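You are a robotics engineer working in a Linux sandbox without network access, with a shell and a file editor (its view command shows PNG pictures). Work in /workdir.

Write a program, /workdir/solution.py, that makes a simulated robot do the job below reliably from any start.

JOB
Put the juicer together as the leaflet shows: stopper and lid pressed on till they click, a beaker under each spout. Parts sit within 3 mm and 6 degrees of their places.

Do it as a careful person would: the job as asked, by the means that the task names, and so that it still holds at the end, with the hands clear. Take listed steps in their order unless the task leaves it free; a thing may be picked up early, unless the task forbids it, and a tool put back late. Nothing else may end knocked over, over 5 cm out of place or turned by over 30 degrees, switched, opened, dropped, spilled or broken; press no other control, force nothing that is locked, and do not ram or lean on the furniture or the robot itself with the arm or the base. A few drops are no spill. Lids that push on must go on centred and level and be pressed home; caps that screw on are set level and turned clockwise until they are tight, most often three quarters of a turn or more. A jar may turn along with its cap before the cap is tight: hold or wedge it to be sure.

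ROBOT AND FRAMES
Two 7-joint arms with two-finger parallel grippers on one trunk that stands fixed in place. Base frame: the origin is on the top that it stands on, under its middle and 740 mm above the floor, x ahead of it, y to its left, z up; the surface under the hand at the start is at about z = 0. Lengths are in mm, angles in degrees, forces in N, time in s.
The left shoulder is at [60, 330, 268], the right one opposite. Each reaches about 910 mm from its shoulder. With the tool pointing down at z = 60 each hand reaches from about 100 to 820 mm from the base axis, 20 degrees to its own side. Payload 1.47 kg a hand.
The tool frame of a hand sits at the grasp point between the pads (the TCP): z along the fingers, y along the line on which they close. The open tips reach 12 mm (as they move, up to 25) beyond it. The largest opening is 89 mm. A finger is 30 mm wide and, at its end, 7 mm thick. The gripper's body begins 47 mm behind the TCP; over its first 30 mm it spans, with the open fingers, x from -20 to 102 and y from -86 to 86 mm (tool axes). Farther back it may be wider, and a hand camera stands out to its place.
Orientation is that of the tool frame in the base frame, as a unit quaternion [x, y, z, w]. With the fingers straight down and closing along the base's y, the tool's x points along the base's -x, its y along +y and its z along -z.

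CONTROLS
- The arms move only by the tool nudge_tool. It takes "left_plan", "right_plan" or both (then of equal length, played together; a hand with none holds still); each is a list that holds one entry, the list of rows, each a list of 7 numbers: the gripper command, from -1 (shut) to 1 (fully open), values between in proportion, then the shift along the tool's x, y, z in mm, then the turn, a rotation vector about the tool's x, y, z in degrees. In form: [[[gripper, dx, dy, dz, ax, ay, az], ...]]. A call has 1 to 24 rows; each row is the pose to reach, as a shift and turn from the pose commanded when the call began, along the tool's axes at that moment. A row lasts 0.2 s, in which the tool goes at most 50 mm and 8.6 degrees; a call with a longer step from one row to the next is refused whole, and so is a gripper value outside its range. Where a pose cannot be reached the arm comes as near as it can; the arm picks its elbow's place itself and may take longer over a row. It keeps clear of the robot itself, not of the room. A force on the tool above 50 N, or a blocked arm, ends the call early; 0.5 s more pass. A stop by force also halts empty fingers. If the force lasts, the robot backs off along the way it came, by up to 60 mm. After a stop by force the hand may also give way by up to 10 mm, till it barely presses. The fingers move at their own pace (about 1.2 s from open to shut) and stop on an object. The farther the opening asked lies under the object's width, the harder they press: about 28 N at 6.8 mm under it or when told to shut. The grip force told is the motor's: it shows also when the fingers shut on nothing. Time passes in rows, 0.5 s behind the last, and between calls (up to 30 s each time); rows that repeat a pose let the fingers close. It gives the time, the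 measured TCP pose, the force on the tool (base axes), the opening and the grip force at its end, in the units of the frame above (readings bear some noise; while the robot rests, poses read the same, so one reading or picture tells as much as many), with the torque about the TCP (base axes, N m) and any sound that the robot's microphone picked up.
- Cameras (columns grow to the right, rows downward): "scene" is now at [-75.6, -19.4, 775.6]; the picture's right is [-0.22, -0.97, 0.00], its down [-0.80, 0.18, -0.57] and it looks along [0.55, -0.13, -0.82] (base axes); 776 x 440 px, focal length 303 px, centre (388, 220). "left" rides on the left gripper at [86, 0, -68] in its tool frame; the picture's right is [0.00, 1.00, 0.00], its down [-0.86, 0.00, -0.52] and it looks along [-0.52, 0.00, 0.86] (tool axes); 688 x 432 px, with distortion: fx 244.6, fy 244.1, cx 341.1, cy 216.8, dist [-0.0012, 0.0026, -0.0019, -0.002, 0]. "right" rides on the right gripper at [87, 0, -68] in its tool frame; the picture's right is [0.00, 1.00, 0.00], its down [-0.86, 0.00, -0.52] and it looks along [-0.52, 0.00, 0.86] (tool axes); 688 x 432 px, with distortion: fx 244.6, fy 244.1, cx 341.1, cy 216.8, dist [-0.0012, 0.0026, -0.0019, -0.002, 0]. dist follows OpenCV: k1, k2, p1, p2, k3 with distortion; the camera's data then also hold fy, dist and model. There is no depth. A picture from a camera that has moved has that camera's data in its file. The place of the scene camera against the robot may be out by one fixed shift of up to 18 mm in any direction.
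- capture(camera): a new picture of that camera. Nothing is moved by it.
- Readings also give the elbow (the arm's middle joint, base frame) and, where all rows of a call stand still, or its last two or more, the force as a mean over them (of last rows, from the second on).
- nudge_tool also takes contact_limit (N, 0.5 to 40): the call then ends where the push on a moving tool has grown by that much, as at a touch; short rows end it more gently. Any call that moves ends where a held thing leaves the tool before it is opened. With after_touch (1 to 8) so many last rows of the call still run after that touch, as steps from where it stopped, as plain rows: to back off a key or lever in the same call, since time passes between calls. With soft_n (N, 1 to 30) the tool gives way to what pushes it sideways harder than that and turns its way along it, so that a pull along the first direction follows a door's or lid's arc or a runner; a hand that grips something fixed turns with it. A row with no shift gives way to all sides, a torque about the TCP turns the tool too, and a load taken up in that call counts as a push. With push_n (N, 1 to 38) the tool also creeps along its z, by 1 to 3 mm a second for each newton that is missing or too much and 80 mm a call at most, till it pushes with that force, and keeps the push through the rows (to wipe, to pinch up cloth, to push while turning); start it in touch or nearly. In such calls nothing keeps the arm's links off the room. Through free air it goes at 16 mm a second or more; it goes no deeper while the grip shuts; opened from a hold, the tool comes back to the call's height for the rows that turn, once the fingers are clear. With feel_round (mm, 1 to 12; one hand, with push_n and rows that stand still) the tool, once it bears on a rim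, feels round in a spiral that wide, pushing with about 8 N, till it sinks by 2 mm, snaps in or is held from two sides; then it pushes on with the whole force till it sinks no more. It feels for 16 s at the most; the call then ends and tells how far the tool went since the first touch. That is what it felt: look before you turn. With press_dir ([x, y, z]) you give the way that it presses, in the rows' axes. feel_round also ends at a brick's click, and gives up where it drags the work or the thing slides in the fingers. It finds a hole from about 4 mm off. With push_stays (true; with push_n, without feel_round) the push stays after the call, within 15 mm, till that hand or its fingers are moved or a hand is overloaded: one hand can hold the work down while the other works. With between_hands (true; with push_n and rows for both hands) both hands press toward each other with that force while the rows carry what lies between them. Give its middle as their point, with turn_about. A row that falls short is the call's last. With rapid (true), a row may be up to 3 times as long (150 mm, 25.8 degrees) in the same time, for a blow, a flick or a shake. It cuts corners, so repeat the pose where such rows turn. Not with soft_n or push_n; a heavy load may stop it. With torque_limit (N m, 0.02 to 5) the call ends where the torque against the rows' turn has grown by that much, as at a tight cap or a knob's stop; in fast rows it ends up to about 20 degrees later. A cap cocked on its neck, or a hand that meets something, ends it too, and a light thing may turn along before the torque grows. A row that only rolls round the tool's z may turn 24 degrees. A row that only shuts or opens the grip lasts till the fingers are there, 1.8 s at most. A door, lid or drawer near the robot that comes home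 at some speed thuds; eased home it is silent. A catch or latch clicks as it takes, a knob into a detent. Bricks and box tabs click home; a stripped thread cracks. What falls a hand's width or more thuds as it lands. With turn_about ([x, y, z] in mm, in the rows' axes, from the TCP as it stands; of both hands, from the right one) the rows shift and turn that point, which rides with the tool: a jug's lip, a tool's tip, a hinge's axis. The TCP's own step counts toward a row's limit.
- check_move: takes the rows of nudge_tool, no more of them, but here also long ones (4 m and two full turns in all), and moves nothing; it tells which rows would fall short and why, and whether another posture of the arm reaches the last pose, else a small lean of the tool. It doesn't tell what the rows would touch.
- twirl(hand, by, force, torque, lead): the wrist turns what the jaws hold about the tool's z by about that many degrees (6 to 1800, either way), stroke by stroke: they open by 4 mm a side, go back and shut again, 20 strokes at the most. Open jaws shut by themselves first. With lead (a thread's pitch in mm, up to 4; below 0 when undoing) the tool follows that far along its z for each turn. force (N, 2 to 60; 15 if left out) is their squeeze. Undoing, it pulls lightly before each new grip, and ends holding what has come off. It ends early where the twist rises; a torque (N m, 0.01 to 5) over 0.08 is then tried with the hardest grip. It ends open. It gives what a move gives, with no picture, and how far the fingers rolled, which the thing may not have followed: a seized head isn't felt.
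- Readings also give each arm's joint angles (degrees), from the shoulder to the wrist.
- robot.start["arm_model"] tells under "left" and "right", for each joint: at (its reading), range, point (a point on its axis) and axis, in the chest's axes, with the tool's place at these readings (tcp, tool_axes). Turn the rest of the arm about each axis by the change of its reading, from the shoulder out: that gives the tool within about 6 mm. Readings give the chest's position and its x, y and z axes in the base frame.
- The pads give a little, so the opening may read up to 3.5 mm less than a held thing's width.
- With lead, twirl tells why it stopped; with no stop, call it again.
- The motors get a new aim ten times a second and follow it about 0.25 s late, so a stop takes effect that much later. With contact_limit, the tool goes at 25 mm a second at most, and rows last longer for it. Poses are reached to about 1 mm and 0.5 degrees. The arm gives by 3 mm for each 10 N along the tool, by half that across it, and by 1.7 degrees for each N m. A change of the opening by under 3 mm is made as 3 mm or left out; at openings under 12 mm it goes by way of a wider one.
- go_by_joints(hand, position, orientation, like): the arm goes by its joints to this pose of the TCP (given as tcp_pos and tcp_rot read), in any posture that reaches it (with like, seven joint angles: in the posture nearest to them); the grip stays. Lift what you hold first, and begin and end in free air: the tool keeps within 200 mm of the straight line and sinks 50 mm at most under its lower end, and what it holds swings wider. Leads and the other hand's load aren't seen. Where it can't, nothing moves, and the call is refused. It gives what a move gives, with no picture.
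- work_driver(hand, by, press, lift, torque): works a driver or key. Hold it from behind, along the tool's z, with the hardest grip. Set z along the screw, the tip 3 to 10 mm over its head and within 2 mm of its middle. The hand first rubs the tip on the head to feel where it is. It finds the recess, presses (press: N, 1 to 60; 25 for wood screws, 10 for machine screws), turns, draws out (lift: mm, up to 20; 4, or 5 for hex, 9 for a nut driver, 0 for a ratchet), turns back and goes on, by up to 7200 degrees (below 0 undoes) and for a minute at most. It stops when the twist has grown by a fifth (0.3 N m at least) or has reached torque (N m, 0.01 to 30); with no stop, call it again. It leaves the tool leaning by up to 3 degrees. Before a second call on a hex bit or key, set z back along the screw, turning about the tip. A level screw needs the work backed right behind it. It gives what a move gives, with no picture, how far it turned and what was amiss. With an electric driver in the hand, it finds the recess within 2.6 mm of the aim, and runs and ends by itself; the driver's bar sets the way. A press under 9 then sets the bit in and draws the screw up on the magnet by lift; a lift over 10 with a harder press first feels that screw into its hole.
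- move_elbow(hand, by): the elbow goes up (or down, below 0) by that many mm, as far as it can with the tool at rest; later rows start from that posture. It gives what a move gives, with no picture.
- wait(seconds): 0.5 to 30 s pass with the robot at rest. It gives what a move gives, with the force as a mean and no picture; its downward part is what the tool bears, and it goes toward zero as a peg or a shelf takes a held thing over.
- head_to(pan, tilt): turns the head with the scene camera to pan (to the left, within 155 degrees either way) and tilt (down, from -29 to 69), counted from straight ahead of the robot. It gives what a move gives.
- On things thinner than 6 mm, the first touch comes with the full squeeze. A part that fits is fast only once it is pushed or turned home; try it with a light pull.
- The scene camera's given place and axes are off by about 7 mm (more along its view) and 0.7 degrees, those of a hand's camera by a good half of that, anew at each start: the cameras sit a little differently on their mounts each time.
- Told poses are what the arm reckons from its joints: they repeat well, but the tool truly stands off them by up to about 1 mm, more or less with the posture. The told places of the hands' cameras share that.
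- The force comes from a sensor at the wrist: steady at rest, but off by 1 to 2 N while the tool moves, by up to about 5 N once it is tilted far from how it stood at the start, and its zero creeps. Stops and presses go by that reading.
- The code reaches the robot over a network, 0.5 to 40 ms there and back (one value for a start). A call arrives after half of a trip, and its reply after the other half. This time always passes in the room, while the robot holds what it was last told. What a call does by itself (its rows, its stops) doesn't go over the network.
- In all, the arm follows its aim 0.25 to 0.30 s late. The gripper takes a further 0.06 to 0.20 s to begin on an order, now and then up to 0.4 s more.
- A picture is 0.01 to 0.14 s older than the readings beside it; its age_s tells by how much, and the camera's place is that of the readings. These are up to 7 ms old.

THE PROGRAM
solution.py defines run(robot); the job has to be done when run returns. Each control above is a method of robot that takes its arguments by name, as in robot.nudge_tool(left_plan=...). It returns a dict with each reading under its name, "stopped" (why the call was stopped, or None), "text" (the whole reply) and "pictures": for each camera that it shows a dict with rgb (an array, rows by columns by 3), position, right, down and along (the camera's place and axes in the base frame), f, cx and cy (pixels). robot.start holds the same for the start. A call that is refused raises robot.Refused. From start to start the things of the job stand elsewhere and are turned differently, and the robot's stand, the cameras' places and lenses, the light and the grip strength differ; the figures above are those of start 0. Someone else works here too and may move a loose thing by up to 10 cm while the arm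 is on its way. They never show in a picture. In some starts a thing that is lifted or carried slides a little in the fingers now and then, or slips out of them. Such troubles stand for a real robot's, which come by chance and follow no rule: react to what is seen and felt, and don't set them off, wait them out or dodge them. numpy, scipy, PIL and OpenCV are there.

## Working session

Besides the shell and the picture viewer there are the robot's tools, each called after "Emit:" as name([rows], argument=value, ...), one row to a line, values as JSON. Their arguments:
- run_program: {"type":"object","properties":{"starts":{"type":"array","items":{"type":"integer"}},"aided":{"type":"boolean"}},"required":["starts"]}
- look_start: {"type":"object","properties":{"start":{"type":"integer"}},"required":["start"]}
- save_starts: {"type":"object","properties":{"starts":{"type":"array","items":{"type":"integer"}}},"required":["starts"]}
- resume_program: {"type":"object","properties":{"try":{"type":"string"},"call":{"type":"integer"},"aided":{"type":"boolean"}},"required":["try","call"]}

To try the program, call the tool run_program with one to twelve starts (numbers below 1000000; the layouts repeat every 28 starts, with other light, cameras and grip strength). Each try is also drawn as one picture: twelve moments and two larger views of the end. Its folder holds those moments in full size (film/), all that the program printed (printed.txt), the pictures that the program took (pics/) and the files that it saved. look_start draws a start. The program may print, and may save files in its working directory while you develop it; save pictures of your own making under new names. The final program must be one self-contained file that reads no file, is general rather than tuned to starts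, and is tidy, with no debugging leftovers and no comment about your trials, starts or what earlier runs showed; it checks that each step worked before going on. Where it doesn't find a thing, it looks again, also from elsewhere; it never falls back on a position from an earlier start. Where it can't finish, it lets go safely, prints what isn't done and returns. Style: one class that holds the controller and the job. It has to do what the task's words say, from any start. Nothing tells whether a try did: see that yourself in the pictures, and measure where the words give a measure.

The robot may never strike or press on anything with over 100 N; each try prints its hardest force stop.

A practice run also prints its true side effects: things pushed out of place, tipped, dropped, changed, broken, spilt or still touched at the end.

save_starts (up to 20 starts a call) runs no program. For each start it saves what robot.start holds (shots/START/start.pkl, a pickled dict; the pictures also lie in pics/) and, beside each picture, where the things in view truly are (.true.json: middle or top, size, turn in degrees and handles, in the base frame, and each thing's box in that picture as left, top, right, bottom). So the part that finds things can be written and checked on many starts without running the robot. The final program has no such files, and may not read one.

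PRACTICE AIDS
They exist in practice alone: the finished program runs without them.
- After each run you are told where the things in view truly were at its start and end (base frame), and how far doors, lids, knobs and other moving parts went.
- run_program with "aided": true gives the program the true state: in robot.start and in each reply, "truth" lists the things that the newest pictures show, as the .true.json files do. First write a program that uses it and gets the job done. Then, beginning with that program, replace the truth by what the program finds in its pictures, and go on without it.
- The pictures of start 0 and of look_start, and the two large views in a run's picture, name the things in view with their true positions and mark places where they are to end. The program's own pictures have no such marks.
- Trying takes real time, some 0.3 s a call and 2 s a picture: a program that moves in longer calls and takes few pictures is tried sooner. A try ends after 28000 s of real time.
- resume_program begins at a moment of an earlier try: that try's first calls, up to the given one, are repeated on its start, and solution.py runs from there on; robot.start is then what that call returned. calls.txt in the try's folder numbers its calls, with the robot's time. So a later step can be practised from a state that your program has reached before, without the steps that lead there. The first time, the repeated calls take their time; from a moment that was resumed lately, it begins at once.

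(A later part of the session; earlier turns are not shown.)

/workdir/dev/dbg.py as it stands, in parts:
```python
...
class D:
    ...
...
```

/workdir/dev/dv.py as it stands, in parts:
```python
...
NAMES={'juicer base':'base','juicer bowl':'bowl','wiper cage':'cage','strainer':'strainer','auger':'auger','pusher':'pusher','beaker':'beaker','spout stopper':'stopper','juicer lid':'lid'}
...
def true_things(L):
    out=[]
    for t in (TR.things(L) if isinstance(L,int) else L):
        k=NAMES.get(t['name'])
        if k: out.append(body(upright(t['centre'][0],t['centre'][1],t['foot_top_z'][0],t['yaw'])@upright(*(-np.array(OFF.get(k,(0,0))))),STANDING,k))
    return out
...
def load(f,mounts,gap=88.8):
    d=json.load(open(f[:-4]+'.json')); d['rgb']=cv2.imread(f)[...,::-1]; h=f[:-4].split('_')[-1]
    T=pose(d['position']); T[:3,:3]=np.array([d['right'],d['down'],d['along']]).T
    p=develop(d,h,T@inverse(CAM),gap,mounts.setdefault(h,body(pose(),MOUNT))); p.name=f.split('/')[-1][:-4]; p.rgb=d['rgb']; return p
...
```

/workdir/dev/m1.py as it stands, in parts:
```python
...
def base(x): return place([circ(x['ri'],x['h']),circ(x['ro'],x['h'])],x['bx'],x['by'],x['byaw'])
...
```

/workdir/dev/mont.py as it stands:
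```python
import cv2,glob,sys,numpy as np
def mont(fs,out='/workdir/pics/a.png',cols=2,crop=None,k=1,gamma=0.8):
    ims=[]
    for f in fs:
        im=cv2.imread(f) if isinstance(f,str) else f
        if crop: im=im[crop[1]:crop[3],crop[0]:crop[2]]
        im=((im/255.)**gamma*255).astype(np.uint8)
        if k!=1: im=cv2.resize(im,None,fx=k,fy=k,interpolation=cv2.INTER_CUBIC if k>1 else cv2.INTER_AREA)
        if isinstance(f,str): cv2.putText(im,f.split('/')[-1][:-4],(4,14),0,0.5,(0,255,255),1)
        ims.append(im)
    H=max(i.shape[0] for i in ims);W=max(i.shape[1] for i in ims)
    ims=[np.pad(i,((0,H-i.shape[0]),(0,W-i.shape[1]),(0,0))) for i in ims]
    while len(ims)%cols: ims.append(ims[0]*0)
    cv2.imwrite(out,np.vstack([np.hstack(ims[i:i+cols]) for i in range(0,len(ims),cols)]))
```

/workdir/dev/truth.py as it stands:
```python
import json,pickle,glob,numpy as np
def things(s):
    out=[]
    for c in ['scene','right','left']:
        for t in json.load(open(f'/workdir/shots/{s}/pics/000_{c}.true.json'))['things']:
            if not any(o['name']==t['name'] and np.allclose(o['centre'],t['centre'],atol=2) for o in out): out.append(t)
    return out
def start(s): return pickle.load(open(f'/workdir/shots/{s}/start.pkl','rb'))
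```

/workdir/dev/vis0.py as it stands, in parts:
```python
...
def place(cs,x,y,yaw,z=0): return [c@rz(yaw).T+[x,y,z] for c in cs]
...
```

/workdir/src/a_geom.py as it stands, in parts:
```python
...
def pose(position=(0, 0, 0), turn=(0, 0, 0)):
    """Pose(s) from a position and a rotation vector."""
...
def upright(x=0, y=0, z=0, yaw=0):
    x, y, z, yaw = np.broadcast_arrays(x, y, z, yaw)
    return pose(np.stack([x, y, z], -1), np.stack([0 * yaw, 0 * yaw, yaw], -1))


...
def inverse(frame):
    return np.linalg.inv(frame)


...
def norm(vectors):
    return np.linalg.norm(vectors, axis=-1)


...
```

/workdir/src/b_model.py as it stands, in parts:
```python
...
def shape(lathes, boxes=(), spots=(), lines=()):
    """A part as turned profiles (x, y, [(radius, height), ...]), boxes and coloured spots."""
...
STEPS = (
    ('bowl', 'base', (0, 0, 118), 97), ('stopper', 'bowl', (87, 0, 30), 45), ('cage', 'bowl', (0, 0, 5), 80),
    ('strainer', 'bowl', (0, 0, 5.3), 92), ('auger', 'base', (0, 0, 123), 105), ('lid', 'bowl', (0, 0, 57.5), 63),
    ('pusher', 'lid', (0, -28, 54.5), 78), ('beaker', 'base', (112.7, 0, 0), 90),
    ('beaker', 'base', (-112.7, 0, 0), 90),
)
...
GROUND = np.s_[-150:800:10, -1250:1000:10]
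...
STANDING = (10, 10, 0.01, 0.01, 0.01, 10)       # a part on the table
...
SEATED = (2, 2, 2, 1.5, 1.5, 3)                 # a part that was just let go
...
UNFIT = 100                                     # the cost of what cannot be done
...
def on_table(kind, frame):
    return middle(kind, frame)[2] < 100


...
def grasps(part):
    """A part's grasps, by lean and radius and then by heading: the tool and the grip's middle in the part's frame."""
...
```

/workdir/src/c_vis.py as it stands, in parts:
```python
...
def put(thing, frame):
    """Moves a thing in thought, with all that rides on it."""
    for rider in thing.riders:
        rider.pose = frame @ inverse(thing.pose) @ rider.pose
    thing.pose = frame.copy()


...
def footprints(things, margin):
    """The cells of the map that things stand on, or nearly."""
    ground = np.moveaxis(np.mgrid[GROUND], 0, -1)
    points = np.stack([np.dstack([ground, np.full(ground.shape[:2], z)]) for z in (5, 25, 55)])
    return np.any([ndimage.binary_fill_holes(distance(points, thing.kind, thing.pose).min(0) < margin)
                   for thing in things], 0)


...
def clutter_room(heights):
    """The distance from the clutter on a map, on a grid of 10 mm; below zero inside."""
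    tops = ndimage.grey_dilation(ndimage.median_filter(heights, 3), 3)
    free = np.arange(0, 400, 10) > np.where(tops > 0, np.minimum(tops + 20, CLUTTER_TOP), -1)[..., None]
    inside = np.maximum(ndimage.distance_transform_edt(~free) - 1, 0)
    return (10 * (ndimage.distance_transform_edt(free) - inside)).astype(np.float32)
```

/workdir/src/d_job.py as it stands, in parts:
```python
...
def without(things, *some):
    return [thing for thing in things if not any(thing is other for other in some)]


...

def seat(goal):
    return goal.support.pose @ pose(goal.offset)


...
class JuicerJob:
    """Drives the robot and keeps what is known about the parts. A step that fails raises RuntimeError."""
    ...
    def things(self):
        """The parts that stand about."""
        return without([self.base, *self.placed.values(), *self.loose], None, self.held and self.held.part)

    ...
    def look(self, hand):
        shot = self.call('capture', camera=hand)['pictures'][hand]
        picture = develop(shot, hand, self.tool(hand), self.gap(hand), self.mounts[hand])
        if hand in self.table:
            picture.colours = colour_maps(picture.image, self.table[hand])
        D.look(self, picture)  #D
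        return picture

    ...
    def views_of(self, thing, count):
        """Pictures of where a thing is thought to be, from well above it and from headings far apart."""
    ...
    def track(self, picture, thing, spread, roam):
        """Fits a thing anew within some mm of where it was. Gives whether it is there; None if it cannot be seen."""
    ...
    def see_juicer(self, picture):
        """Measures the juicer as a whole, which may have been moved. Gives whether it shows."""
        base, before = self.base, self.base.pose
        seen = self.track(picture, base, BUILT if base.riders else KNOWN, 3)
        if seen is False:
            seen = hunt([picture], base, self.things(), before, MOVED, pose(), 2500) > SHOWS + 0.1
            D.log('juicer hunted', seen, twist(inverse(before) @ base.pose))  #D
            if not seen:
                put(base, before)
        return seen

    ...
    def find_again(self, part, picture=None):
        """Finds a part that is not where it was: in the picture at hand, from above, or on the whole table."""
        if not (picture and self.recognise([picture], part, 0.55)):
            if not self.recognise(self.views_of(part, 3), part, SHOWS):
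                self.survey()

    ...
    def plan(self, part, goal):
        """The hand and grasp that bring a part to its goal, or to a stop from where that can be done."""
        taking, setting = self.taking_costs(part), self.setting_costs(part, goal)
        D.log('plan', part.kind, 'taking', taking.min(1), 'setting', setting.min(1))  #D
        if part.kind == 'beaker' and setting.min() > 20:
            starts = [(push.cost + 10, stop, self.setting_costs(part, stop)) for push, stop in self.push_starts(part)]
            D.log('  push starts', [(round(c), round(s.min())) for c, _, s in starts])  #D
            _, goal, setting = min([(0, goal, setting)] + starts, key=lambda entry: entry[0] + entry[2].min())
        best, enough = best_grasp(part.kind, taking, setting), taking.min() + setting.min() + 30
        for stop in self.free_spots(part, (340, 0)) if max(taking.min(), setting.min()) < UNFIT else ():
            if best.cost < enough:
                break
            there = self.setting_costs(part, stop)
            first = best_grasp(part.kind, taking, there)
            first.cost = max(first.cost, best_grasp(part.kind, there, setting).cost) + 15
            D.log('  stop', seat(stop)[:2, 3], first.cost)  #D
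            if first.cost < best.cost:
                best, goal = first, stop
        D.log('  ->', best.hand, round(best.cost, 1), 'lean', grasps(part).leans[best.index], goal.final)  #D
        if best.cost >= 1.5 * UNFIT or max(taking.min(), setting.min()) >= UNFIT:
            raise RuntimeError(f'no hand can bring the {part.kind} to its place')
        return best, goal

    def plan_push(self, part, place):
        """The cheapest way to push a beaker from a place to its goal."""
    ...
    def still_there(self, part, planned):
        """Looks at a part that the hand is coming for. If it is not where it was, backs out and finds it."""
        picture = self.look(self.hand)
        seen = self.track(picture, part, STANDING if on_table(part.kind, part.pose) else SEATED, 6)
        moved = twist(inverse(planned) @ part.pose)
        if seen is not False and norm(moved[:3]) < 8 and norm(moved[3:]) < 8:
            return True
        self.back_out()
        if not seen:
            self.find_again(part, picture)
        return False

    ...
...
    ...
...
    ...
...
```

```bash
        if cost.min() >= UNFIT:
            raise RuntimeError(f'no hand reaches the {part.kind} to press it')
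        self.travel(list(HANDS)[side], paths[best, -1], opening)
        part.pressed = True
        if self.feel_along(self.hand, [raised(tools[best], 8)]):
            self.glide(self.hand, raised(tools[best], -5), 1.5, touch=4)
            D.log('press_on', round(self.tool(self.hand)[2, 3] - tools[best, 2, 3], 1))  #D
            self.press(self.hand, part, 36)
        self.back_out()

    def push(self, part, push):
        """Pushes a beaker to its goal, as planned. Gives False if it does not stand where it was."""
        before, planned = seat(self.goal), part.pose
        self.travel(push.hand, push.path[-1], PUSH.opening)
        self.see_juicer(self.look(push.hand))
        shift = (seat(self.goal) - before)[:3, 3]
        if norm(shift) > 4 or not self.still_there(part, planned):
            return False
        path = pose(shift) @ push.path
        if not (self.feel_along(push.hand, path[[4, 2]]) and self.feel_along(push.hand, path[:1], 3)):
            raise RuntimeError('the hand met something while pushing the beaker')
        put(part, seat(self.goal))
        self.back_out()
        return True

    def recover(self):
        """After a failed step: backs out, sets down what is still held, and finds the part again."""
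        self.back_out()
        for stop in self.free_spots(self.held.part, self.tool(self.hand)[:2, 3]) if self.held else ():
            if self.held and self.holds():
                try:
                    self.set_down(stop)
                except RuntimeError:
                    self.back_out()
        if self.held:
            self.let_go()
        if without([self.part], None) and len(without(self.loose, self.part)) < len(self.loose):
            self.find_again(self.part)

    def let_go(self):
        """Opens the fingers where the hand is, after lowering what they hold till it stands on something."""
        hand, part = self.held.hand, self.held.part
        if self.holds():
            self.feel_along(hand, [raised(self.aim[hand], -self.aim[hand][2, 3])])
            self.grip(hand, min(self.gap(hand) + 12, WIDE))
        frame = self.tool(hand) @ self.held.place
        self.held = None
        put(part, upright(*middle(part.kind, frame)[:2], 0, yaw_of(frame)))
        self.back_out()

    # ------------------------------------------------------------ the steps

    def begin(self, step):
        """Sets a step's goal, and its part: the loose one of that kind that is nearest."""
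        kind, support, offset, rise = step
        while not (self.base and any(part.kind == kind for part in self.loose)):
            if self.tours >= 6:
                raise RuntimeError(f'the {kind if self.base else "base"} is not to be seen')
            self.survey()
        support = next(thing for thing in self.things() if thing.kind == support)
        self.goal = Record(support=support, offset=offset, rise=rise, final=True)
        self.part = min((part for part in self.loose if part.kind == kind),
                        key=lambda part: norm(part.pose[:2, 3] - seat(self.goal)[:2, 3]))
        return self.part

    def is_home(self, part, limit):
        error = inverse(seat(self.goal)) @ part.pose
        turn = wrap(yaw_of(error)) * (PERIOD.get(part.kind) == 360)
        return norm(error[:2, 3]) < limit and abs(error[2, 3]) < limit and tilt_of(error) < 4 and abs(turn) < 5

    def measure(self, part):
        """Looks how a part that was let go stands to the juicer. Gives whether both were seen."""
        standing, places = on_table(part.kind, part.pose), []
        for picture in self.views_of(part, 2) if standing else [self.look(self.hand)]:
            if self.see_juicer(picture) or not standing:
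                if self.track(picture, part, STANDING if standing else SEATED, 6 if standing else 3):
                    places.append(inverse(self.base.pose) @ part.pose)
        if places:
            places[-1][:3, 3] = np.mean([place[:3, 3] for place in places], 0)
            put(part, self.base.pose @ places[-1])
        D.measured(self, part, places)  #D
        return bool(places)

    def bring(self, part):
        """Brings a part to its goal or nearer to it. Gives whether it should now be there."""
        near = norm(part.pose[:2, 3] - seat(self.goal)[:2, 3]) < 90
        if part.kind == 'beaker' and near and tilt_of(part.pose) < 5:
            push = self.plan_push(part, part.pose[:3, 3])
            D.log('push', push.hand, round(push.cost, 1), (seat(self.goal) - part.pose)[:2, 3])  #D
            if push.cost < UNFIT:
                return self.push(part, push)
        grasp, goal = self.plan(part, self.goal)
        if not self.take(part, grasp.hand, grasp.index):
            return False
        self.set_down(goal)
        return goal.final or part.kind == 'beaker'

    def attempt(self, step, slack):
        """One go at a step. Gives whether the part is then in its place."""
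        part = self.begin(step)
        limit = slack + (1.6 if part.kind == 'beaker' else 3)
        if not part.clicked and (part.pressed or not self.is_home(part, limit)) and not self.bring(part):
            return False
        if not part.clicked and not self.measure(part):
            self.find_again(part)
        for _ in range(2):
            if part.kind in SNAP_TRAVEL and not part.clicked and self.is_home(part, limit + 2):
                self.press_on(part)
        if not (part.clicked if part.kind in SNAP_TRAVEL else self.is_home(part, limit)):
            return False
        self.loose = without(self.loose, part)
        self.placed[step] = part
        if part.kind != 'beaker':
            put(part, upright(*seat(self.goal)[:3, 3], yaw_of(part.pose)))
            self.base.riders.append(part)
        return True

    def do_step(self, step):
        """Tries a step till it is done. Gives whether it is."""
        troubled = False
        for number in range(14):
            try:
                if troubled:
                    self.recover()
                troubled = False
                if self.attempt(step, min(0.2 * number, 1.2)):
                    D.stage(self, step[0])  #D
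                    return True
            except RuntimeError as trouble:
                print(f'{step[0]}: {trouble}')
                D.trouble(self, trouble)  #D
                troubled = True
        return False

    def run(self):
        """Does the steps in their order, checks the first beaker again, and leaves the hands clear."""
        done = all(self.do_step(step) for step in STEPS)
        if done:
            self.loose.append(self.placed.pop(STEPS[-2]))
            done = self.do_step(STEPS[-2])
        print('The juicer is put together.' if done else
              'Not done: ' + ', '.join(step[0] for step in STEPS if step not in self.placed))
        try:
            self.back_out()
            if self.held:
                self.recover()
            for hand in (self.hand, OTHER[self.hand]):
                self.park(hand)
        except RuntimeError as trouble:
            print(f'The hands are not parked: {trouble}')


def run(robot):
    JuicerJob(robot).run()
E
python3 - <<'E'
import re
def sub(f,a,b,n=1):
    s=open(f).read(); assert s.count(a)>=1,(f,a); open(f,'w').write(s.replace(a,b) if n==0 else s.replace(a,b,n))
A,B,C='src/a_geom.py','src/b_model.py','src/c_vis.py'
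sub(A,"from functools import lru_cache\n","from functools import lru_cache\nfrom itertools import islice\n")
sub(B,"    'table': ([], [(-900, 900, -1500, 1500, -500, 0)]),\n","")
sub(B,"""# How a beaker is pushed with the corners of both finger tips: the opening, where they touch, and the leans.
PUSH = Record(opening=28, behind=26.2, height=50, leans=np.array([-50, -40, -30, -20, -10, 10, 25, 40, 55, 70]))
""","""# How a beaker is pushed with the corners of both finger tips: the opening, where they touch, and the leans.
PUSH = Record(opening=28, behind=26.2, height=50, short=0,
              leans=np.array([-50, -40, -30, -20, -10, 10, 25, 40, 55, 70]))
""")
sub(B,"HEADINGS = np.arange(0, 360, 15)\n","OTHER = {'right': 'left', 'left': 'right'}\nHEADINGS = np.arange(0, 360, 15)\nWIDE = 89                                       # the largest opening\nCAMERA = np.array([[86, 0, -68]])               # in the tool's frame\n")
sub(B,"UNFIT = 100                                     # the cost of what cannot be done\n","""UNFIT = 100                                     # the cost of what cannot be done

# How a part is pressed home with the finger tips: the opening, the height of its top and the hand's headings.
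PRESSES = {'stopper': (0, 25.5, HEADINGS), 'lid': (54, 52.6, np.array([-100, -90, -80, 80, 90, 100]))}
""")
sub(B,"KNOWN = (1, 1, 0.01, 0.01, 0.01, 1)             # a part that was measured before\n","""KNOWN = (1, 1, 0.01, 0.01, 0.01, 0.5)           # a part that was measured before
BUILT = (1, 1, 0.01, 0.01, 0.01, 0.12)          # the juicer, measured many times
RIDING = (0.6, 0.6, 0.01, 0.01, 0.01, 0.6)      # one of its parts against the others
""")
sub(B,"""    return Record(at=np.array(model['at']), limits=np.array(model['range']), tool=chest @ tool,
                  points=carry(chest, np.array(model['point'])), axes=axes / norm(axes)[:, None])
""","""    arm = Record(at=np.array(model['at']), limits=np.array(model['range']), tool=chest @ tool,
                 points=carry(chest, np.array(model['point'])), axes=axes / norm(axes)[:, None])
    arm.foot = upright(*arm.points[0, :2])
    arm.parking = tool_pose((250, HANDS[hand] * 740, 420), HANDS[hand] * 150)
    arm.waiting = link_spheres(arm, solve(arm, arm.parking[None])[0])[0]
    return arm
""")
sub(C,"failed=[], clicked=False)","failed=[], pressed=False, clicked=False)")
sub(C,"""def in_sight(picture, thing, points, others):""",'''def screened(points, eye, things):
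    """Whether any of some things stands between points and an eye."""
    blocked, centre = np.zeros(len(points), bool), points.sum(0) / max(len(points), 1)
    for thing in things:
        if not blocked.all() and norm(np.cross(thing.pose[:3, 3] - eye, centre - eye)) < 300 * norm(centre - eye):
            back = inverse(thing.pose)
            blocked[~blocked] = hidden(thing.kind, carry(back, points[~blocked]), carry(back, eye[None])[0])
    return blocked


def in_sight(picture, thing, points, others):''')
sub(C,"""    way = (thing.pose[:3, 3] - eye) / norm(thing.pose[:3, 3] - eye)
    for other in [thing] + [other for other in others if other is not thing]:
        if seen.any() and norm(np.cross(other.pose[:3, 3] - eye, way)) < 300:
            back = inverse(other.pose)
            seen[seen] = ~hidden(other.kind, carry(back, world[seen]), carry(back, eye[None])[0])
    return seen
""","""    seen[seen] = ~screened(world[seen], eye, [thing] + [other for other in others if other is not thing])
    return seen
""")
E
cat > dev/dbg.py <<'E'
import os, time, pickle, sys
os.environ['OMP_NUM_THREADS']='1'
cv2.setNumThreads(1)
np.set_printoptions(precision=1,suppress=True,linewidth=200,legacy='1.25')
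class D:
    n=0; t0=time.time(); pics=[]; land=[]; fails=0; out=None; stages=[]
    def log(*a):
        D.out=D.out or open('dbg.txt','w'); print(f'[{D.n}]',*a,file=D.out,flush=True)
    def call(j,c,a):
        D.n+=1; r=j.reading
        if r.get('stopped') and 'as much as was asked' not in r['stopped']: D.log('STOPPED',c,r['stopped'],j.tool(j.hand)[:3,3])
        if r.get('heard'): D.log('heard',r['heard'])
    def route(h,c,i,j):
        if c>40: D.log('route',h,round(c,1),i,j-5)
    def landed(j,h,q=None):
        e=twist(j.tool(h)@inverse(j.aim[h])); e[:3]=j.tool(h)[:3,3]-j.aim[h][:3,3]; D.land.append((D.n,h,q is not None,e,j.joints(h),j.reading[h+'_contact_force'],j.tool(h)))
        if norm(e[:2])>2.5 or (q is not None and abs(q-j.joints(h)).max()>20): D.log('LANDED',h,e,j.joints(h),q)
    def look(j,p):
        p.n=D.n; p.gap=j.gap(p.hand)
        D.pics.append(dict(n=D.n,hand=p.hand,tool=p.tool,gap=p.gap,mount=p.mount.pose.copy(),things=[(t.kind,t.pose.copy()) for t in j.things()],held=j.held and (j.held.part.kind,j.held.place.copy(),j.held.pinch),table=j.table.get(p.hand)))
    def note(p,kind,frame,tag,fit):
        next(e for e in D.pics if e['n']==p.n).setdefault('fits',[]).append((kind,frame.copy(),tag,fit))
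    def tracked(j,p,t,before,fit,w):
        D.log('track',t.kind+'+'*bool(t.riders),p.hand[0],f'[{p.n}] fit {fit:.2f} w {w:.0f}',twist(inverse(before)@t.pose)); D.note(p,t.kind,t.pose,'track',fit)
    def held(j,p,exp,tag,f):
        h=j.held; D.log('held',h.part.kind,f'gap {p.gap} {tag} {f:.2f}',twist(inverse(exp@h.pinch)@h.part.pose@h.pinch)); D.note(p,h.part.kind,h.part.pose,tag,f)
    def show(t): return f'{t.fit:.2f}@{middle(t.kind,t.pose)}t{tilt_of(t.pose):.0f}'
    def recognised(j,part,c): D.log('recognise',part.kind,*map(D.show,c))
    def measured(j,part,places):
        e=inverse(seat(j.goal))@part.pose; D.log('sits',part.kind,len(places),e[:3,3],f'tilt {tilt_of(e):.1f} turn {yaw_of(e):.1f}')
    def surveyed(j,c):
        D.log('survey wall',j.wall,{h:twist(m.pose) for h,m in j.mounts.items()})
        for t in j.things():
            if t in () or any(t is x for x in c): D.log('    ',t.kind,D.show(t),round(float(yaw_of(t.pose)),1),'next',[round(float(x.fit),2) for x in c if x.kind==t.kind and not any(x is y for y in j.things())])
        pickle.dump((j.heights,j.wall,[(t.kind,t.pose) for t in j.things()],j.arms),open(f'map{j.tours}.pkl','wb'))
    def trouble(j,t):
        D.fails+=1; D.log('TROUBLE',t); D.save()
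        if D.fails>MAXFAIL: raise SystemError('too many troubles')
    def save(): pickle.dump((D.pics,D.land),open('log.pkl','wb'))
    def stage(j,s):
        D.log('== done',s,'clock',j.reading['clock'],'real',round(time.time()-D.t0),'cpu',round(time.process_time())); D.save()
        D.log('   base',j.base.pose[:2,3],round(float(yaw_of(j.base.pose)),2))
        if s==STOPAFTER: raise SystemError('stop')
MAXFAIL=5; STOPAFTER=None
_run=run
def run(robot):
    try: _run(robot)
    except SystemError as e: print('ABORT',e)
    finally: D.save()
E
python3 dev/build.py; sed -n 1,3p runs/010_start0/calls.txt; grep -n capture runs/010_start0/calls.txt | head -2; grep -rn "capture" runs/00[2-8]*/printed.txt | head -3
```

```text
1744 lines
1 2.2 s go_by_joints
2 4.1 s go_by_joints
3 10.1 s go_by_joints
4:4 10.1 s capture
6:6 12.0 s capture
```

```bash
cd /workdir; python3 - <<'E'
def sub(f,a,b,n=1):
    s=open(f).read(); assert s.count(a)>=1,(f,a); open(f,'w').write(s.replace(a,b,n))
J='src/d_job.py'
s=open(J).read(); i=s.index("    def measure(self, part):"); k=s.index("    def bring(self, part):")
s=s[:i]+'''    def measure(self, part, pictures):
        """Measures how a part that was let go stands to the juicer. Gives whether the pictures show that."""
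        standing, places = on_table(part.kind, part.pose), []
        for picture in pictures:
            if (self.see_juicer(picture) or not standing) and self.track(picture, part, *self.doubt(part)):
                places.append(inverse(self.base.pose) @ part.pose)
        if places:
            places[-1][:3, 3] = np.mean([place[:3, 3] for place in places], 0)
            put(part, self.base.pose @ places[-1])
        D.measured(self, part, places)  #D
        return bool(places)

'''+s[k:]
open(J,'w').write(s)
sub(J,"""        if not part.clicked and not self.measure(part):
            self.find_again(part)
""","""        if not (part.clicked or (part.kind != 'beaker' and self.measure(part, [self.look(self.hand)]))
                or self.measure(part, self.views_of(part, 2))):
            self.find_again(part)
            return False
""")
sub(J,"self.track(picture, part, STANDING if on_table(part.kind, part.pose) else SEATED, 6)","self.track(picture, part, doubt(part), 6)")
sub(J,"self.track(picture, part, *self.doubt(part))","self.track(picture, part, doubt(part), 5)")
sub(J,"def seat(goal):",'''def doubt(part):
    return STANDING if on_table(part.kind, part.pose) else SEATED


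def seat(goal):''')
sub(J,"if without([self.part], None) and len(without(self.loose, self.part)) < len(self.loose):","if any(part is self.part for part in self.loose):")
sub(J,"if best.cost >= 1.5 * UNFIT or max(taking.min(), setting.min()) >= UNFIT:","if best.cost >= UNFIT:")
sub(J,"MOVED, pose(), 2500)","MOVED, pose())")
E
cat > dev/t8.py <<'E'
from dv import *
import dv
np.set_printoptions(precision=0,legacy='1.25')
V='-v' in sys.argv
class D:
    log=staticmethod(lambda *a: V and print('      ',*a))
dv.D=D
class R: pass
def fake(L):
    r=R(); r.start=TR.start(L); j=JuicerJob(r); T=true_things(L)
    j.base=[t for t in T if t.kind=='base'][0]; j.loose=without(T,j.base)
    G=np.moveaxis(np.mgrid[GROUND],0,-1); H=np.zeros(G.shape[:2])
    for t in TR.things(L):
        if t['name'] not in NAMES:
            l=(np.dstack([G,0*H])-[*t['centre'][:2],0])@upright(yaw=t['yaw'])[:3,:3]
            m=(abs(l[...,0])<t['size'][0]/2+8)&(abs(l[...,1])<t['size'][1]/2+8); H[m]=np.maximum(H[m],t['foot_top_z'][1]+20)
    H[footprints(j.things()+j.fixtures,20)]=0; j.heights=H; j.wall=745; j.room=clutter_room(H); return j
if __name__=='__main__':
  for L in [int(a) for a in sys.argv[1:] if a!='-v']:
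    j=fake(L); out=[]; t0=time.time()
    for st in STEPS:
        part=j.begin(st); o=st[0][:4]+':'
        for n in range(3):
            try:
                if part.kind=='beaker' and norm(part.pose[:2,3]-seat(j.goal)[:2,3])<90:
                    p=j.plan_push(part,part.pose[:3,3])
                    if p.cost<UNFIT: o+=f'PUSH{p.hand[0]}{p.cost:.0f}'; j.hand=p.hand; break
                g,goal=j.plan(part,j.goal); o+=f'{g.hand[0]}{g.cost:.0f}/{grasps(part).leans[g.index]}'; j.hand=g.hand
                if goal.final: break
                o+='>'; part.pose=seat(goal)
            except RuntimeError as e: o+='XXXXX'; break
        out.append(o); part.pose=seat(j.goal); j.loose=without(j.loose,part); j.placed[st]=part
    print(L,*out,f'{time.time()-t0:.0f}s',flush=True)
E
python3 -c "
import sys; sys.path.insert(0,'dev'); import truth as T; print(T.things(0)[0])"; cd dev; export OMP_NUM_THREADS=1; python3 t8.py -v 3
```

```text
{'name': 'juicer base', 'centre': [522.0, -141.0, 99.0], 'size': [148.0, 166.0, 198.0], 'yaw': 73.0, 'tilt': 0, 'foot_top_z': [0.0, 198.0], 'box': [362, 156, 411, 215]}
       plan bowl taking [  0. 311.] setting [0. 0.]
         -> right 0.8 lean -15 True
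       plan stopper taking [10. 18.] setting [3. 3.]
         -> right 13.0 lean 0 True
       plan cage taking [0. 2.] setting [5. 5.]
         -> right 4.7 lean 0 True
       plan strainer taking [0. 2.] setting [5. 5.]
         -> right 5.4 lean 0 True
       plan auger taking [4. 4.] setting [0. 0.]
         -> left 3.8 lean 15 True
       plan lid taking [  2. 307.] setting [0. 0.]
         -> right 2.0 lean 0 True
       plan pusher taking [ 0. 14.] setting [1. 1.]
         -> right 1.2 lean 0 True
       plan beaker taking [0. 3.] setting [ 13. 209.]
         -> right 13.6 lean -30 True
       plan beaker taking [  0. 311.] setting [212. 228.]
         push starts [(12, 7), (12, 2), (16, 2), (16, 7), (18, 4), (18, 2)]
         -> right 3.8 lean -30 False
3 bowl:r1/-15 stop:r13/0 cage:r5/0 stra:r5/0 auge:l4/15 lid:r2/0 push:r1/0 beak:r14/-30 beak:r4/-30>PUSHr2 20s
```

```bash
cd /workdir/dev; export OMP_NUM_THREADS=1; (python3 t8.py $(seq 0 2 27) > /tmp/a.txt 2>&1 &  python3 t8.py $(seq 1 2 27) > /tmp/b.txt 2>&1; wait); sort -n /tmp/a.txt /tmp/b.txt
```

```text
0 bowl:r1/-15 stop:r20/-30 cage:r5/0 stra:r6/0 auge:r2/-15 lid:r0/0 push:r1/0 beak:XXXXX beak:r64/-30 10s
1 bowl:r1/-15 stop:r7/0 cage:r9/10 stra:r5/0 auge:r1/-15 lid:r4/0 push:r1/0 beak:r13/-60 beak:r5/-30 9s
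2 bowl:r1/-15 stop:r5/0 cage:r5/0 stra:r5/0 auge:r0/0 lid:r0/0 push:r1/0 beak:r5/-30 beak:r12/-30 10s
3 bowl:r1/-15 stop:r13/0 cage:r5/0 stra:r5/0 auge:l4/15 lid:r2/0 push:r1/0 beak:r14/-30 beak:r4/-30>PUSHr2 11s
4 bowl:r0/0 stop:r8/-15 cage:r5/0 stra:r5/0 auge:r1/-15 lid:r0/0 push:r2/-15 beak:r2/-30>PUSHr0 beak:r24/-30 15s
5 bowl:r0/0 stop:r5/0 cage:r5/0 stra:r5/0 auge:r7/15 lid:r0/0 push:r2/15 beak:r6/-15>PUSHr9 beak:r5/-30 11s
6 bowl:r0/0 stop:r7/0 cage:r5/0 stra:r5/0 auge:l9/15 lid:l1/-15 push:r5/-30 beak:XXXXX beak:r2/-30>PUSHr0 17s
7 bowl:r0/0 stop:r18/-30 cage:r6/0 stra:r5/0 auge:r0/0 lid:r0/0 push:r5/-15 beak:r17/-45>PUSHr4 beak:r5/-30 7s
8 bowl:r0/0 stop:r5/0 cage:r5/0 stra:XXXXX auge:r15/30 lid:r0/0 push:l10/-30 beak:l5/-30 beak:XXXXX 10s
9 bowl:r0/0 stop:r11/-30 cage:r5/0 stra:r7/0 auge:r2/-15 lid:r0/0 push:r1/0 beak:r5/-30 beak:r20/-30 7s
10 bowl:r0/0 stop:r5/0 cage:r5/0 stra:r5/0 auge:r1/15 lid:r0/0 push:l13/30 beak:l2/-30>PUSHl3 beak:r52/-60>r9/-30 14s
11 bowl:r0/0 stop:r5/0 cage:r5/0 stra:r9/0 auge:r7/15 lid:r0/0 push:r9/-45 beak:r0/-15>PUSHr3 beak:r5/-30 14s
12 bowl:r0/0 stop:r5/0 cage:r5/0 stra:r5/0 auge:l4/-15 lid:r2/0 push:l39/30 beak:l7/-30 beak:r8/-30 9s
13 bowl:r1/-15 stop:r10/-15 cage:r5/0 stra:r5/0 auge:r0/0 lid:r0/0 push:l7/-30 beak:r4/-30>PUSHr2 beak:r19/-45 13s
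14 bowl:r0/0 stop:r8/-15 cage:r17/-10 stra:r5/0 auge:r0/0 lid:r0/0 push:r1/0 beak:r1/-15>PUSHr0 beak:r5/-30 9s
15 bowl:r1/-15 stop:r5/0 cage:r5/0 stra:r5/0 auge:l4/-15 lid:r2/0 push:r11/-30 beak:r9/-30 beak:r5/-30 9s
16 bowl:r0/0 stop:r5/0 cage:r5/0 stra:r5/0 auge:r1/-15 lid:r0/0 push:r1/0 beak:r6/-30 beak:r5/-30 8s
17 bowl:r0/0 stop:r5/0 cage:r5/0 stra:r5/0 auge:r0/0 lid:r0/0 push:r1/0 beak:r5/-30 beak:r30/-60 6s
18 bowl:r1/-15 stop:r10/-15 cage:r12/0 stra:r5/0 auge:r2/-15 lid:r0/0 push:r2/-15 beak:r3/-30>PUSHr0 beak:r5/-30 12s
19 bowl:r1/-15 stop:r5/0 cage:r5/0 stra:r12/0 auge:l3/-15 lid:r2/0 push:r2/-15 beak:r5/-30 beak:r8/-30 9s
20 bowl:r1/-15 stop:l7/0 cage:r7/0 stra:r6/0 auge:r0/0 lid:r0/0 push:r2/-15 beak:PUSHr0 beak:r6/-30 9s
21 bowl:r1/0 stop:r5/0 cage:r5/0 stra:r5/0 auge:r0/0 lid:r0/0 push:r6/30 beak:r5/-30 beak:r6/-30 8s
22 bowl:r0/0 stop:XXXXX cage:r5/0 stra:r10/0 auge:r0/0 lid:r0/0 push:r2/-15 beak:r64/-30 beak:r0/-15>PUSHr8 11s
23 bowl:r0/0 stop:r5/0 cage:r5/0 stra:r7/0 auge:r13/-30 lid:r0/0 push:r1/0 beak:r1/-15>PUSHr2 beak:r5/-30 9s
24 bowl:r0/0 stop:r12/-30 cage:r5/0 stra:r5/0 auge:r1/-15 lid:r0/0 push:r2/-15 beak:r20/-30 beak:r3/30>PUSHr0 9s
25 bowl:r1/0 stop:XXXXX cage:r5/0 stra:r5/0 auge:r24/30 lid:r0/0 push:r4/30 beak:r5/-30 beak:XXXXX 8s
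26 bowl:r0/0 stop:r5/0 cage:r8/0 stra:r5/0 auge:l20/15 lid:l0/0 push:r34/-30 beak:r19/-30 beak:l20/-45 8s
27 bowl:r0/0 stop:r8/-15 cage:r5/0 stra:r5/0 auge:r0/0 lid:r0/0 push:r1/0 beak:r5/-30 beak:r41/-60>PUSHr4 8s
```

```bash
cd /workdir/dev; export OMP_NUM_THREADS=1; for L in 0 6 8 22 25; do python3 t8.py -v $L | grep -E "taking \[ *[0-9]{3}|setting \[ *[0-9]{3}\. +[0-9]{3}|push starts|stop \[|XX" | cut -c1-150; done; python3 - <<'E'
import sys; sys.path.insert(0,'.')
import truth as T
for L in (0,22,25,8):
    print(L)
    for t in T.things(L):
        if t['centre'][1]<420: print('   ',t['name'],t['centre'],t['size'],t['yaw'])
E
```

```text
       plan beaker taking [ 5. 25.] setting [212. 307.]
         push starts []
         push starts []
0 bowl:r1/-15 stop:r20/-30 cage:r5/0 stra:r6/0 auge:r2/-15 lid:r0/0 push:r1/0 beak:XXXXX beak:r64/-30 13s
       plan beaker taking [308. 265.] setting [ 21. 208.]
         push starts [(10, 0), (10, 0), (10, 0), (10, 0), (13, 0), (19, 2), (23, 0), (25, 0)]
         push starts [(10, 1), (10, 0), (11, 0), (11, 0), (12, 3), (12, 0), (19, 0)]
6 bowl:r0/0 stop:r7/0 cage:r5/0 stra:r5/0 auge:l9/15 lid:l1/-15 push:r5/-30 beak:XXXXX beak:r2/-30>PUSHr0 18s
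       plan strainer taking [110. 308.] setting [5. 5.]
       plan pusher taking [296.   8.] setting [1. 1.]
       plan beaker taking [309.  26.] setting [209. 213.]
         push starts []
8 bowl:r0/0 stop:r5/0 cage:r5/0 stra:XXXXX auge:r15/30 lid:r0/0 push:l10/-30 beak:l5/-30 beak:XXXXX 9s
       plan stopper taking [209. 245.] setting [  3. 312.]
         push starts []
       plan beaker taking [0. 4.] setting [209. 302.]
         push starts [(18, 1), (18, 0), (19, 3), (19, 0), (24, 1), (24, 7), (49, 20), (49, 5)]
22 bowl:r0/0 stop:XXXXX cage:r5/0 stra:r10/0 auge:r0/0 lid:r0/0 push:r2/-15 beak:r64/-30 beak:r0/-15>PUSHr8 13s
       plan stopper taking [209. 253.] setting [3. 3.]
       plan beaker taking [225. 246.] setting [ 10. 208.]
25 bowl:r1/0 stop:XXXXX cage:r5/0 stra:r5/0 auge:r24/30 lid:r0/0 push:r4/30 beak:r5/-30 beak:XXXXX 11s
0
    juicer base [522.0, -141.0, 99.0] [148.0, 166.0, 198.0] 73.0
    juicer bowl [226.0, -372.0, 31.0] [213.0, 136.0, 62.0] 111.0
    wiper cage [278.0, 41.0, 36.0] [107.0, 107.0, 71.0] 115.0
    strainer [456.0, 32.0, 43.0] [95.0, 95.0, 85.0] -160.0
    auger [265.0, 278.0, 49.0] [73.0, 73.0, 98.0] -114.0
    pusher [419.0, 176.0, 39.0] [50.0, 50.0, 78.0] -171.0
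    beaker [415.0, 293.0, 50.0] [57.0, 56.0, 100.0] -172.0
    beaker [246.0, -569.0, 50.0] [57.0, 56.0, 100.0] 116.0
    spout stopper [370.0, -198.0, 13.0] [22.0, 22.0, 26.0] 141.0
    juicer lid [487.0, -452.0, 58.0] [129.0, 140.0, 115.0] 139.0
    empty carrot pouch [293.0, 370.0, 60.0] [89.0, 36.0, 119.0] 0.0
    empty kale pouch [428.0, 370.0, 60.0] [89.0, 36.0, 119.0] 0.0
    stopper holder [483.0, -290.0, 8.0] [45.0, 45.0, 16.0] -90.0
    leaflet [642.0, 200.0, 133.0] [420.0, 193.0, 265.0] -90.0
22
    juicer base [508.0, -367.0, 99.0] [148.0, 166.0, 198.0] -93.0
    juicer bowl [193.0, -521.0, 31.0] [213.0, 136.0, 62.0] 95.0
    wiper cage [308.0, -150.0, 36.0] [107.0, 107.0, 71.0] -95.0
    strainer [456.0, -130.0, 43.0] [95.0, 95.0, 85.0] 100.0
    auger [201.0, 93.0, 49.0] [73.0, 73.0, 98.0] 172.0
    pusher [334.0, 80.0, 39.0] [50.0, 50.0, 78.0] -48.0
    beaker [450.0, 22.0, 50.0] [57.0, 56.0, 100.0] -92.0
    beaker [348.0, -543.0, 50.0] [57.0, 56.0, 100.0] -43.0
    spout stopper [497.0, -220.0, 13.0] [22.0, 22.0, 26.0] -138.0
    juicer lid [599.0, -609.0, 58.0] [129.0, 140.0, 115.0] 77.0
    leaflet [637.0, -5.0, 133.0] [420.0, 193.0, 265.0] -92.0
    empty kale pouch [428.0, 170.0, 60.0] [89.0, 36.0, 119.0] 0.0
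    empty carrot pouch [293.0, 170.0, 60.0] [89.0, 36.0, 119.0] 0.0
    empty carrot pouch [428.0, 255.0, 60.0] [89.0, 36.0, 119.0] 0.0
    stopper holder [483.0, -490.0, 8.0] [45.0, 45.0, 16.0] -90.0
    empty kale pouch [293.0, 255.0, 60.0] [89.0, 36.0, 119.0] 0.0
25
    juicer base [336.0, 46.0, 99.0] [148.0, 166.0, 198.0] -83.0
    juicer bowl [147.0, -144.0, 31.0] [213.0, 136.0, 62.0] 168.0
    wiper cage [150.0, 135.0, 36.0] [107.0, 107.0, 71.0] 73.0
    strainer [383.0, 270.0, 43.0] [95.0, 95.0, 85.0] 141.0
    pusher [379.0, 410.0, 39.0] [50.0, 50.0, 78.0] 1.0
    beaker [344.0, -446.0, 50.0] [57.0, 56.0, 100.0] -126.0
    spout stopper [325.0, 166.0, 13.0] [22.0, 22.0, 26.0] 144.0
    juicer lid [554.0, -273.0, 58.0] [129.0, 140.0, 115.0] 20.0
    leaflet [635.0, 395.0, 133.0] [420.0, 193.0, 265.0] -89.0
    stopper holder [483.0, -140.0, 8.0] [45.0, 45.0, 16.0] -90.0
8
    juicer base [245.0, 143.0, 99.0] [148.0, 166.0, 198.0] -29.0
    juicer bowl [277.0, -90.0, 31.0] [213.0, 136.0, 62.0] -9.0
    wiper cage [241.0, 324.0, 36.0] [107.0, 107.0, 71.0] -95.0
    strainer [461.0, 335.0, 43.0] [95.0, 95.0, 85.0] 78.0
    beaker [283.0, -283.0, 50.0] [57.0, 56.0, 100.0] -67.0
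    spout stopper [444.0, -393.0, 13.0] [22.0, 22.0, 26.0] 59.0
    juicer lid [511.0, -230.0, 58.0] [129.0, 140.0, 115.0] -42.0
```

```bash
cd /workdir/dev; export OMP_NUM_THREADS=1; python3 - <<'E'
s=open('t8.py').read()
s=s.replace("H[m]=np.maximum(H[m],t['foot_top_z'][1]+20)","H[m]=np.maximum(H[m],np.clip((l[m][:,1]/t['size'][1]+0.5),0,1)*t['size'][2]+10 if t['name']=='leaflet' else t['foot_top_z'][1]+10)")
open('t8.py','w').write(s)
E
(python3 t8.py 0 6 8 10 12 > /tmp/a.txt 2>&1 &  python3 t8.py 22 25 26 27 17 > /tmp/b.txt 2>&1; wait); sort -n /tmp/a.txt /tmp/b.txt; python3 - <<'E'
import sys; sys.path.insert(0,'.')
import truth as T
for L in range(28):
    n=[t['name'] for t in T.things(L)]
    miss=[k for k in ('juicer base','juicer bowl','wiper cage','strainer','auger','pusher','spout stopper','juicer lid') if k not in n]+['beaker']*(2-n.count('beaker'))
    if miss: print(L,miss)
print([ (t['name'],t['centre']) for t in T.things(6)])
E
```

```text
0 bowl:r1/-15 stop:r5/0 cage:r5/0 stra:r5/0 auge:r2/-15 lid:r0/0 push:r1/0 beak:XXXXX beak:r62/-30 9s
6 bowl:r0/0 stop:r7/0 cage:r5/0 stra:r5/0 auge:l9/15 lid:l1/-15 push:l4/15 beak:l30/-30 beak:r4/-30>PUSHr0 15s
8 bowl:r0/0 stop:r5/0 cage:r5/0 stra:l21/8 auge:l13/-30 lid:l1/15 push:l8/-30 beak:l5/-30 beak:XXXXX 10s
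10 bowl:r0/0 stop:r5/0 cage:r5/0 stra:r5/0 auge:r1/15 lid:r0/0 push:l10/30 beak:l2/-30>PUSHl3 beak:r26/-60 11s
12 bowl:r0/0 stop:r5/0 cage:r5/0 stra:r5/0 auge:l4/-15 lid:r2/0 push:l19/30 beak:l7/-30 beak:l5/-30 10s
17 bowl:r0/0 stop:r5/0 cage:r5/0 stra:r5/0 auge:r0/0 lid:r0/0 push:r1/0 beak:r5/-30 beak:r10/-30 8s
22 bowl:r0/0 stop:XXXXX cage:r5/0 stra:r7/0 auge:r0/0 lid:r0/0 push:r2/-15 beak:r62/-30 beak:r0/0>PUSHr8 14s
25 bowl:r1/0 stop:XXXXX cage:r5/0 stra:r5/0 auge:r24/30 lid:r0/0 push:r4/30 beak:r5/-30 beak:XXXXX 9s
26 bowl:r0/0 stop:r5/0 cage:r8/0 stra:r5/0 auge:l4/15 lid:l0/0 push:r11/30 beak:r8/-30 beak:l10/-30 9s
27 bowl:r0/0 stop:r8/-15 cage:r5/0 stra:r5/0 auge:r0/0 lid:r0/0 push:r1/0 beak:r5/-30 beak:r29/60>PUSHr4 10s
[('juicer base', [220.0, 137.0, 99.0]), ('juicer bowl', [208.0, -94.0, 31.0]), ('wiper cage', [272.0, 320.0, 36.0]), ('strainer', [460.0, 154.0, 43.0]), ('auger', [233.0, 435.0, 49.0]), ('pusher', [406.0, 336.0, 39.0]), ('beaker', [478.0, 456.0, 50.0]), ('beaker', [172.0, -245.0, 50.0]), ('spout stopper', [411.0, -108.0, 13.0]), ('juicer lid', [455.0, -219.0, 58.0]), ('empty kale pouch', [428.0, 570.0, 60.0]), ('empty carrot pouch', [293.0, 570.0, 60.0]), ('empty carrot pouch', [428.0, 655.0, 60.0]), ('empty kale pouch', [293.0, 655.0, 60.0]), ('leaflet', [638.0, 411.0, 133.0]), ('stopper holder', [483.0, -90.0, 8.0])]
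```

```bash
cd /workdir/dev; export OMP_NUM_THREADS=1; python3 - <<'E'
from dv import *
for L in range(28):
    b=[t for t in true_things(L) if t.kind=='base'][0]; o=[]
    for sx in (112.7,-112.7):
        g=(b.pose@pose((sx,0,0)))[:3,3]
        for t in TR.things(L):
            if t['name'] not in NAMES or t['name']=='beaker':
                l=(g-[*t['centre'][:2],0])@upright(yaw=t['yaw'])[:3,:3]
                d=norm(np.maximum(abs(l[:2])-np.array(t['size'][:2])/2,0))-25.6
                if d<30: o.append((sx>0,t['name'],round(float(d),1),g[:2].round(),t['centre'][:2]))
    if o: print(L,*o)
E
cd ..; python3 - <<'E'
import sys; sys.path.insert(0,'dev')
from mont import *
import json
for f in sorted(glob.glob('runs/010_start0/pics/*.json'))[:9]: print(f,json.load(open(f))['position'])
E
```

```text
0 (True, 'leaflet', -0.8, array([560., -35.]), [642.0, 200.0]) (False, 'stopper holder', -8.5, array([ 494., -250.]), [483.0, -290.0])
4 (False, 'stopper holder', 22.5, array([ 449., -321.]), [483.0, -390.0])
20 (True, 'beaker', -19.2, array([ 355., -135.]), [377.0, -167.0])
22 (True, 'stopper holder', -25.6, array([ 497., -479.]), [483.0, -490.0]) (False, 'leaflet', 23.7, array([ 509., -254.]), [637.0, -5.0])
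runs/010_start0/pics/000_left.json [255.2, 192.5, 406.2]
runs/010_start0/pics/000_right.json [292.7, -98.9, 386.0]
runs/010_start0/pics/000_scene.json [-75.6, -19.4, 775.6]
runs/010_start0/pics/005_right.json [450.8, -176.7, 468.1]
runs/010_start0/pics/007_right.json [450.7, -466.7, 467.5]
runs/010_start0/pics/009_right.json [451.2, -775.0, 468.0]
runs/010_start0/pics/012_right.json [330.4, -632.8, 467.7]
runs/010_start0/pics/014_right.json [330.5, -312.5, 467.8]
runs/010_start0/pics/016_right.json [330.4, 27.2, 468.1]
```

```bash
cd /workdir; python3 - <<'E'
import sys; sys.path.insert(0,'dev')
from mont import *
a=cv2.imread('runs/010_start0/pics/007_right.png'); b=cv2.imread('runs/010_start0/pics/005_right.png')
mont([a,b],cols=2,k=1.3)
E
```

```text
(no output)
```

View /workdir/pics/a.png

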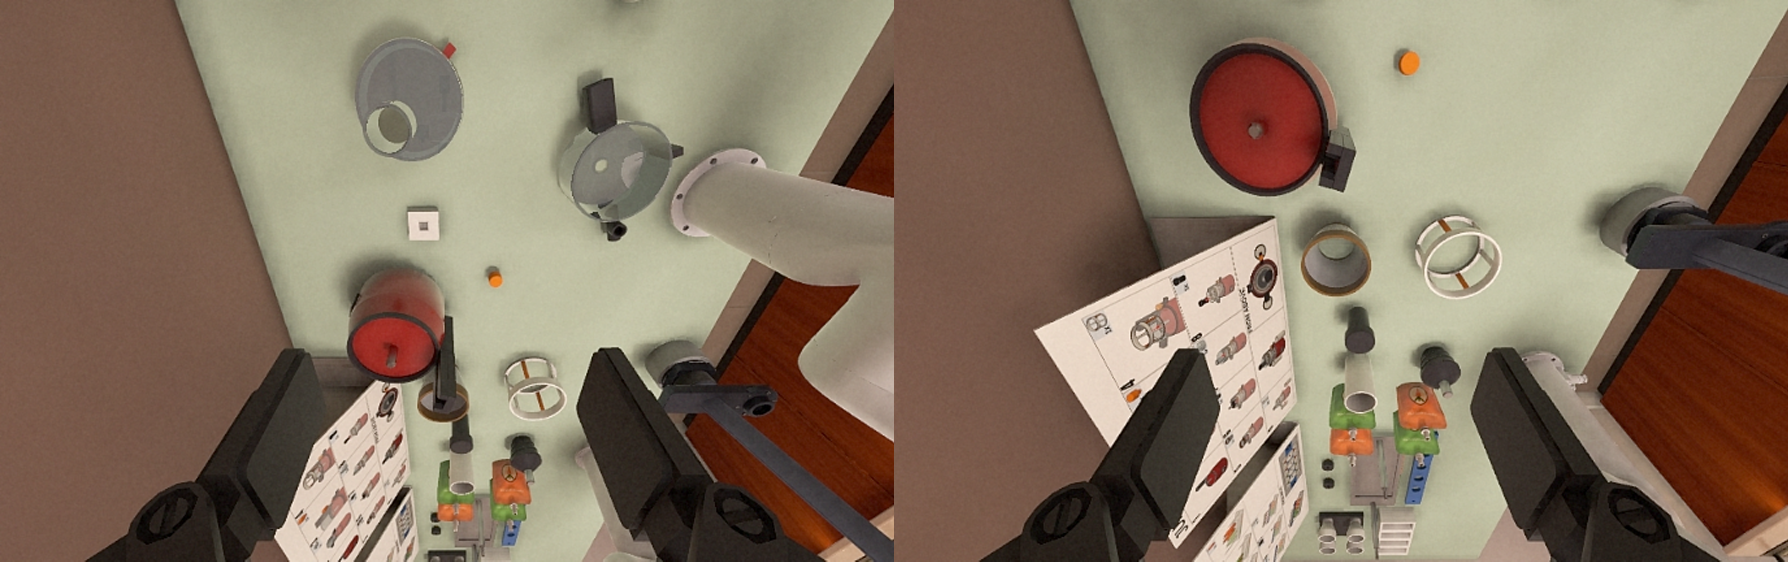

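Emit:
look_start(start=22)

```text
clock: 0.0
left_tcp_pos: [462.1, 11.3, 314.2]
left_tcp_rot: [0.0, 1.0, 0.001, -0.001]
left_contact_force: [0.0, 0.0, 0.0]
left_ft_torque: [0.0, 0.0, 0.0]
left_finger_gap: 88.7
left_finger_force: 0.0
left_joint angles: [30.8, 6.8, 8.2, 94.6, -1.0, 78.7, -140.9]
left_elbow: [130.0, 278.9, 552.9]
right_tcp_pos: [340.4, -411.3, 356.2]
right_tcp_rot: [-0.001, 1.0, 0.0, 0.0]
right_contact_force: [0.0, 0.0, 0.0]
right_ft_torque: [0.0, 0.0, 0.0]
right_finger_gap: 88.7
right_finger_force: 0.0
right_joint angles: [-46.2, -38.9, 19.7, 127.2, 12.2, 90.1, 149.3]
right_elbow: [-28.0, -213.0, 527.0]
chest position: [0.0, -0.1, 268.1]
chest axes: [[1.0, 0.0004, 0.0], [-0.0004, 1.0, 0.0], [0.0, 0.0, 1.0]]
head pan, tilt: [-33.8, 55.1]
pictures: runs/012_start22/pics/000_scene.png, runs/012_start22/pics/000_right.png, runs/012_start22/pics/000_left.png
```

```bash
cd /workdir; python3 - <<'E'
import sys; sys.path.insert(0,'dev')
from mont import *
mont(['runs/012_start22/pics/000_scene.png','runs/012_start22/pics/000_right.png'],cols=1,k=1.5)
E
cat runs/012_start22/pics/000_right.true.json | head -c 2500; echo; grep -il holder -r runs/010_start0/*.txt
```

```text
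cat: runs/012_start22/pics/000_right.true.json: No such file or directory
```

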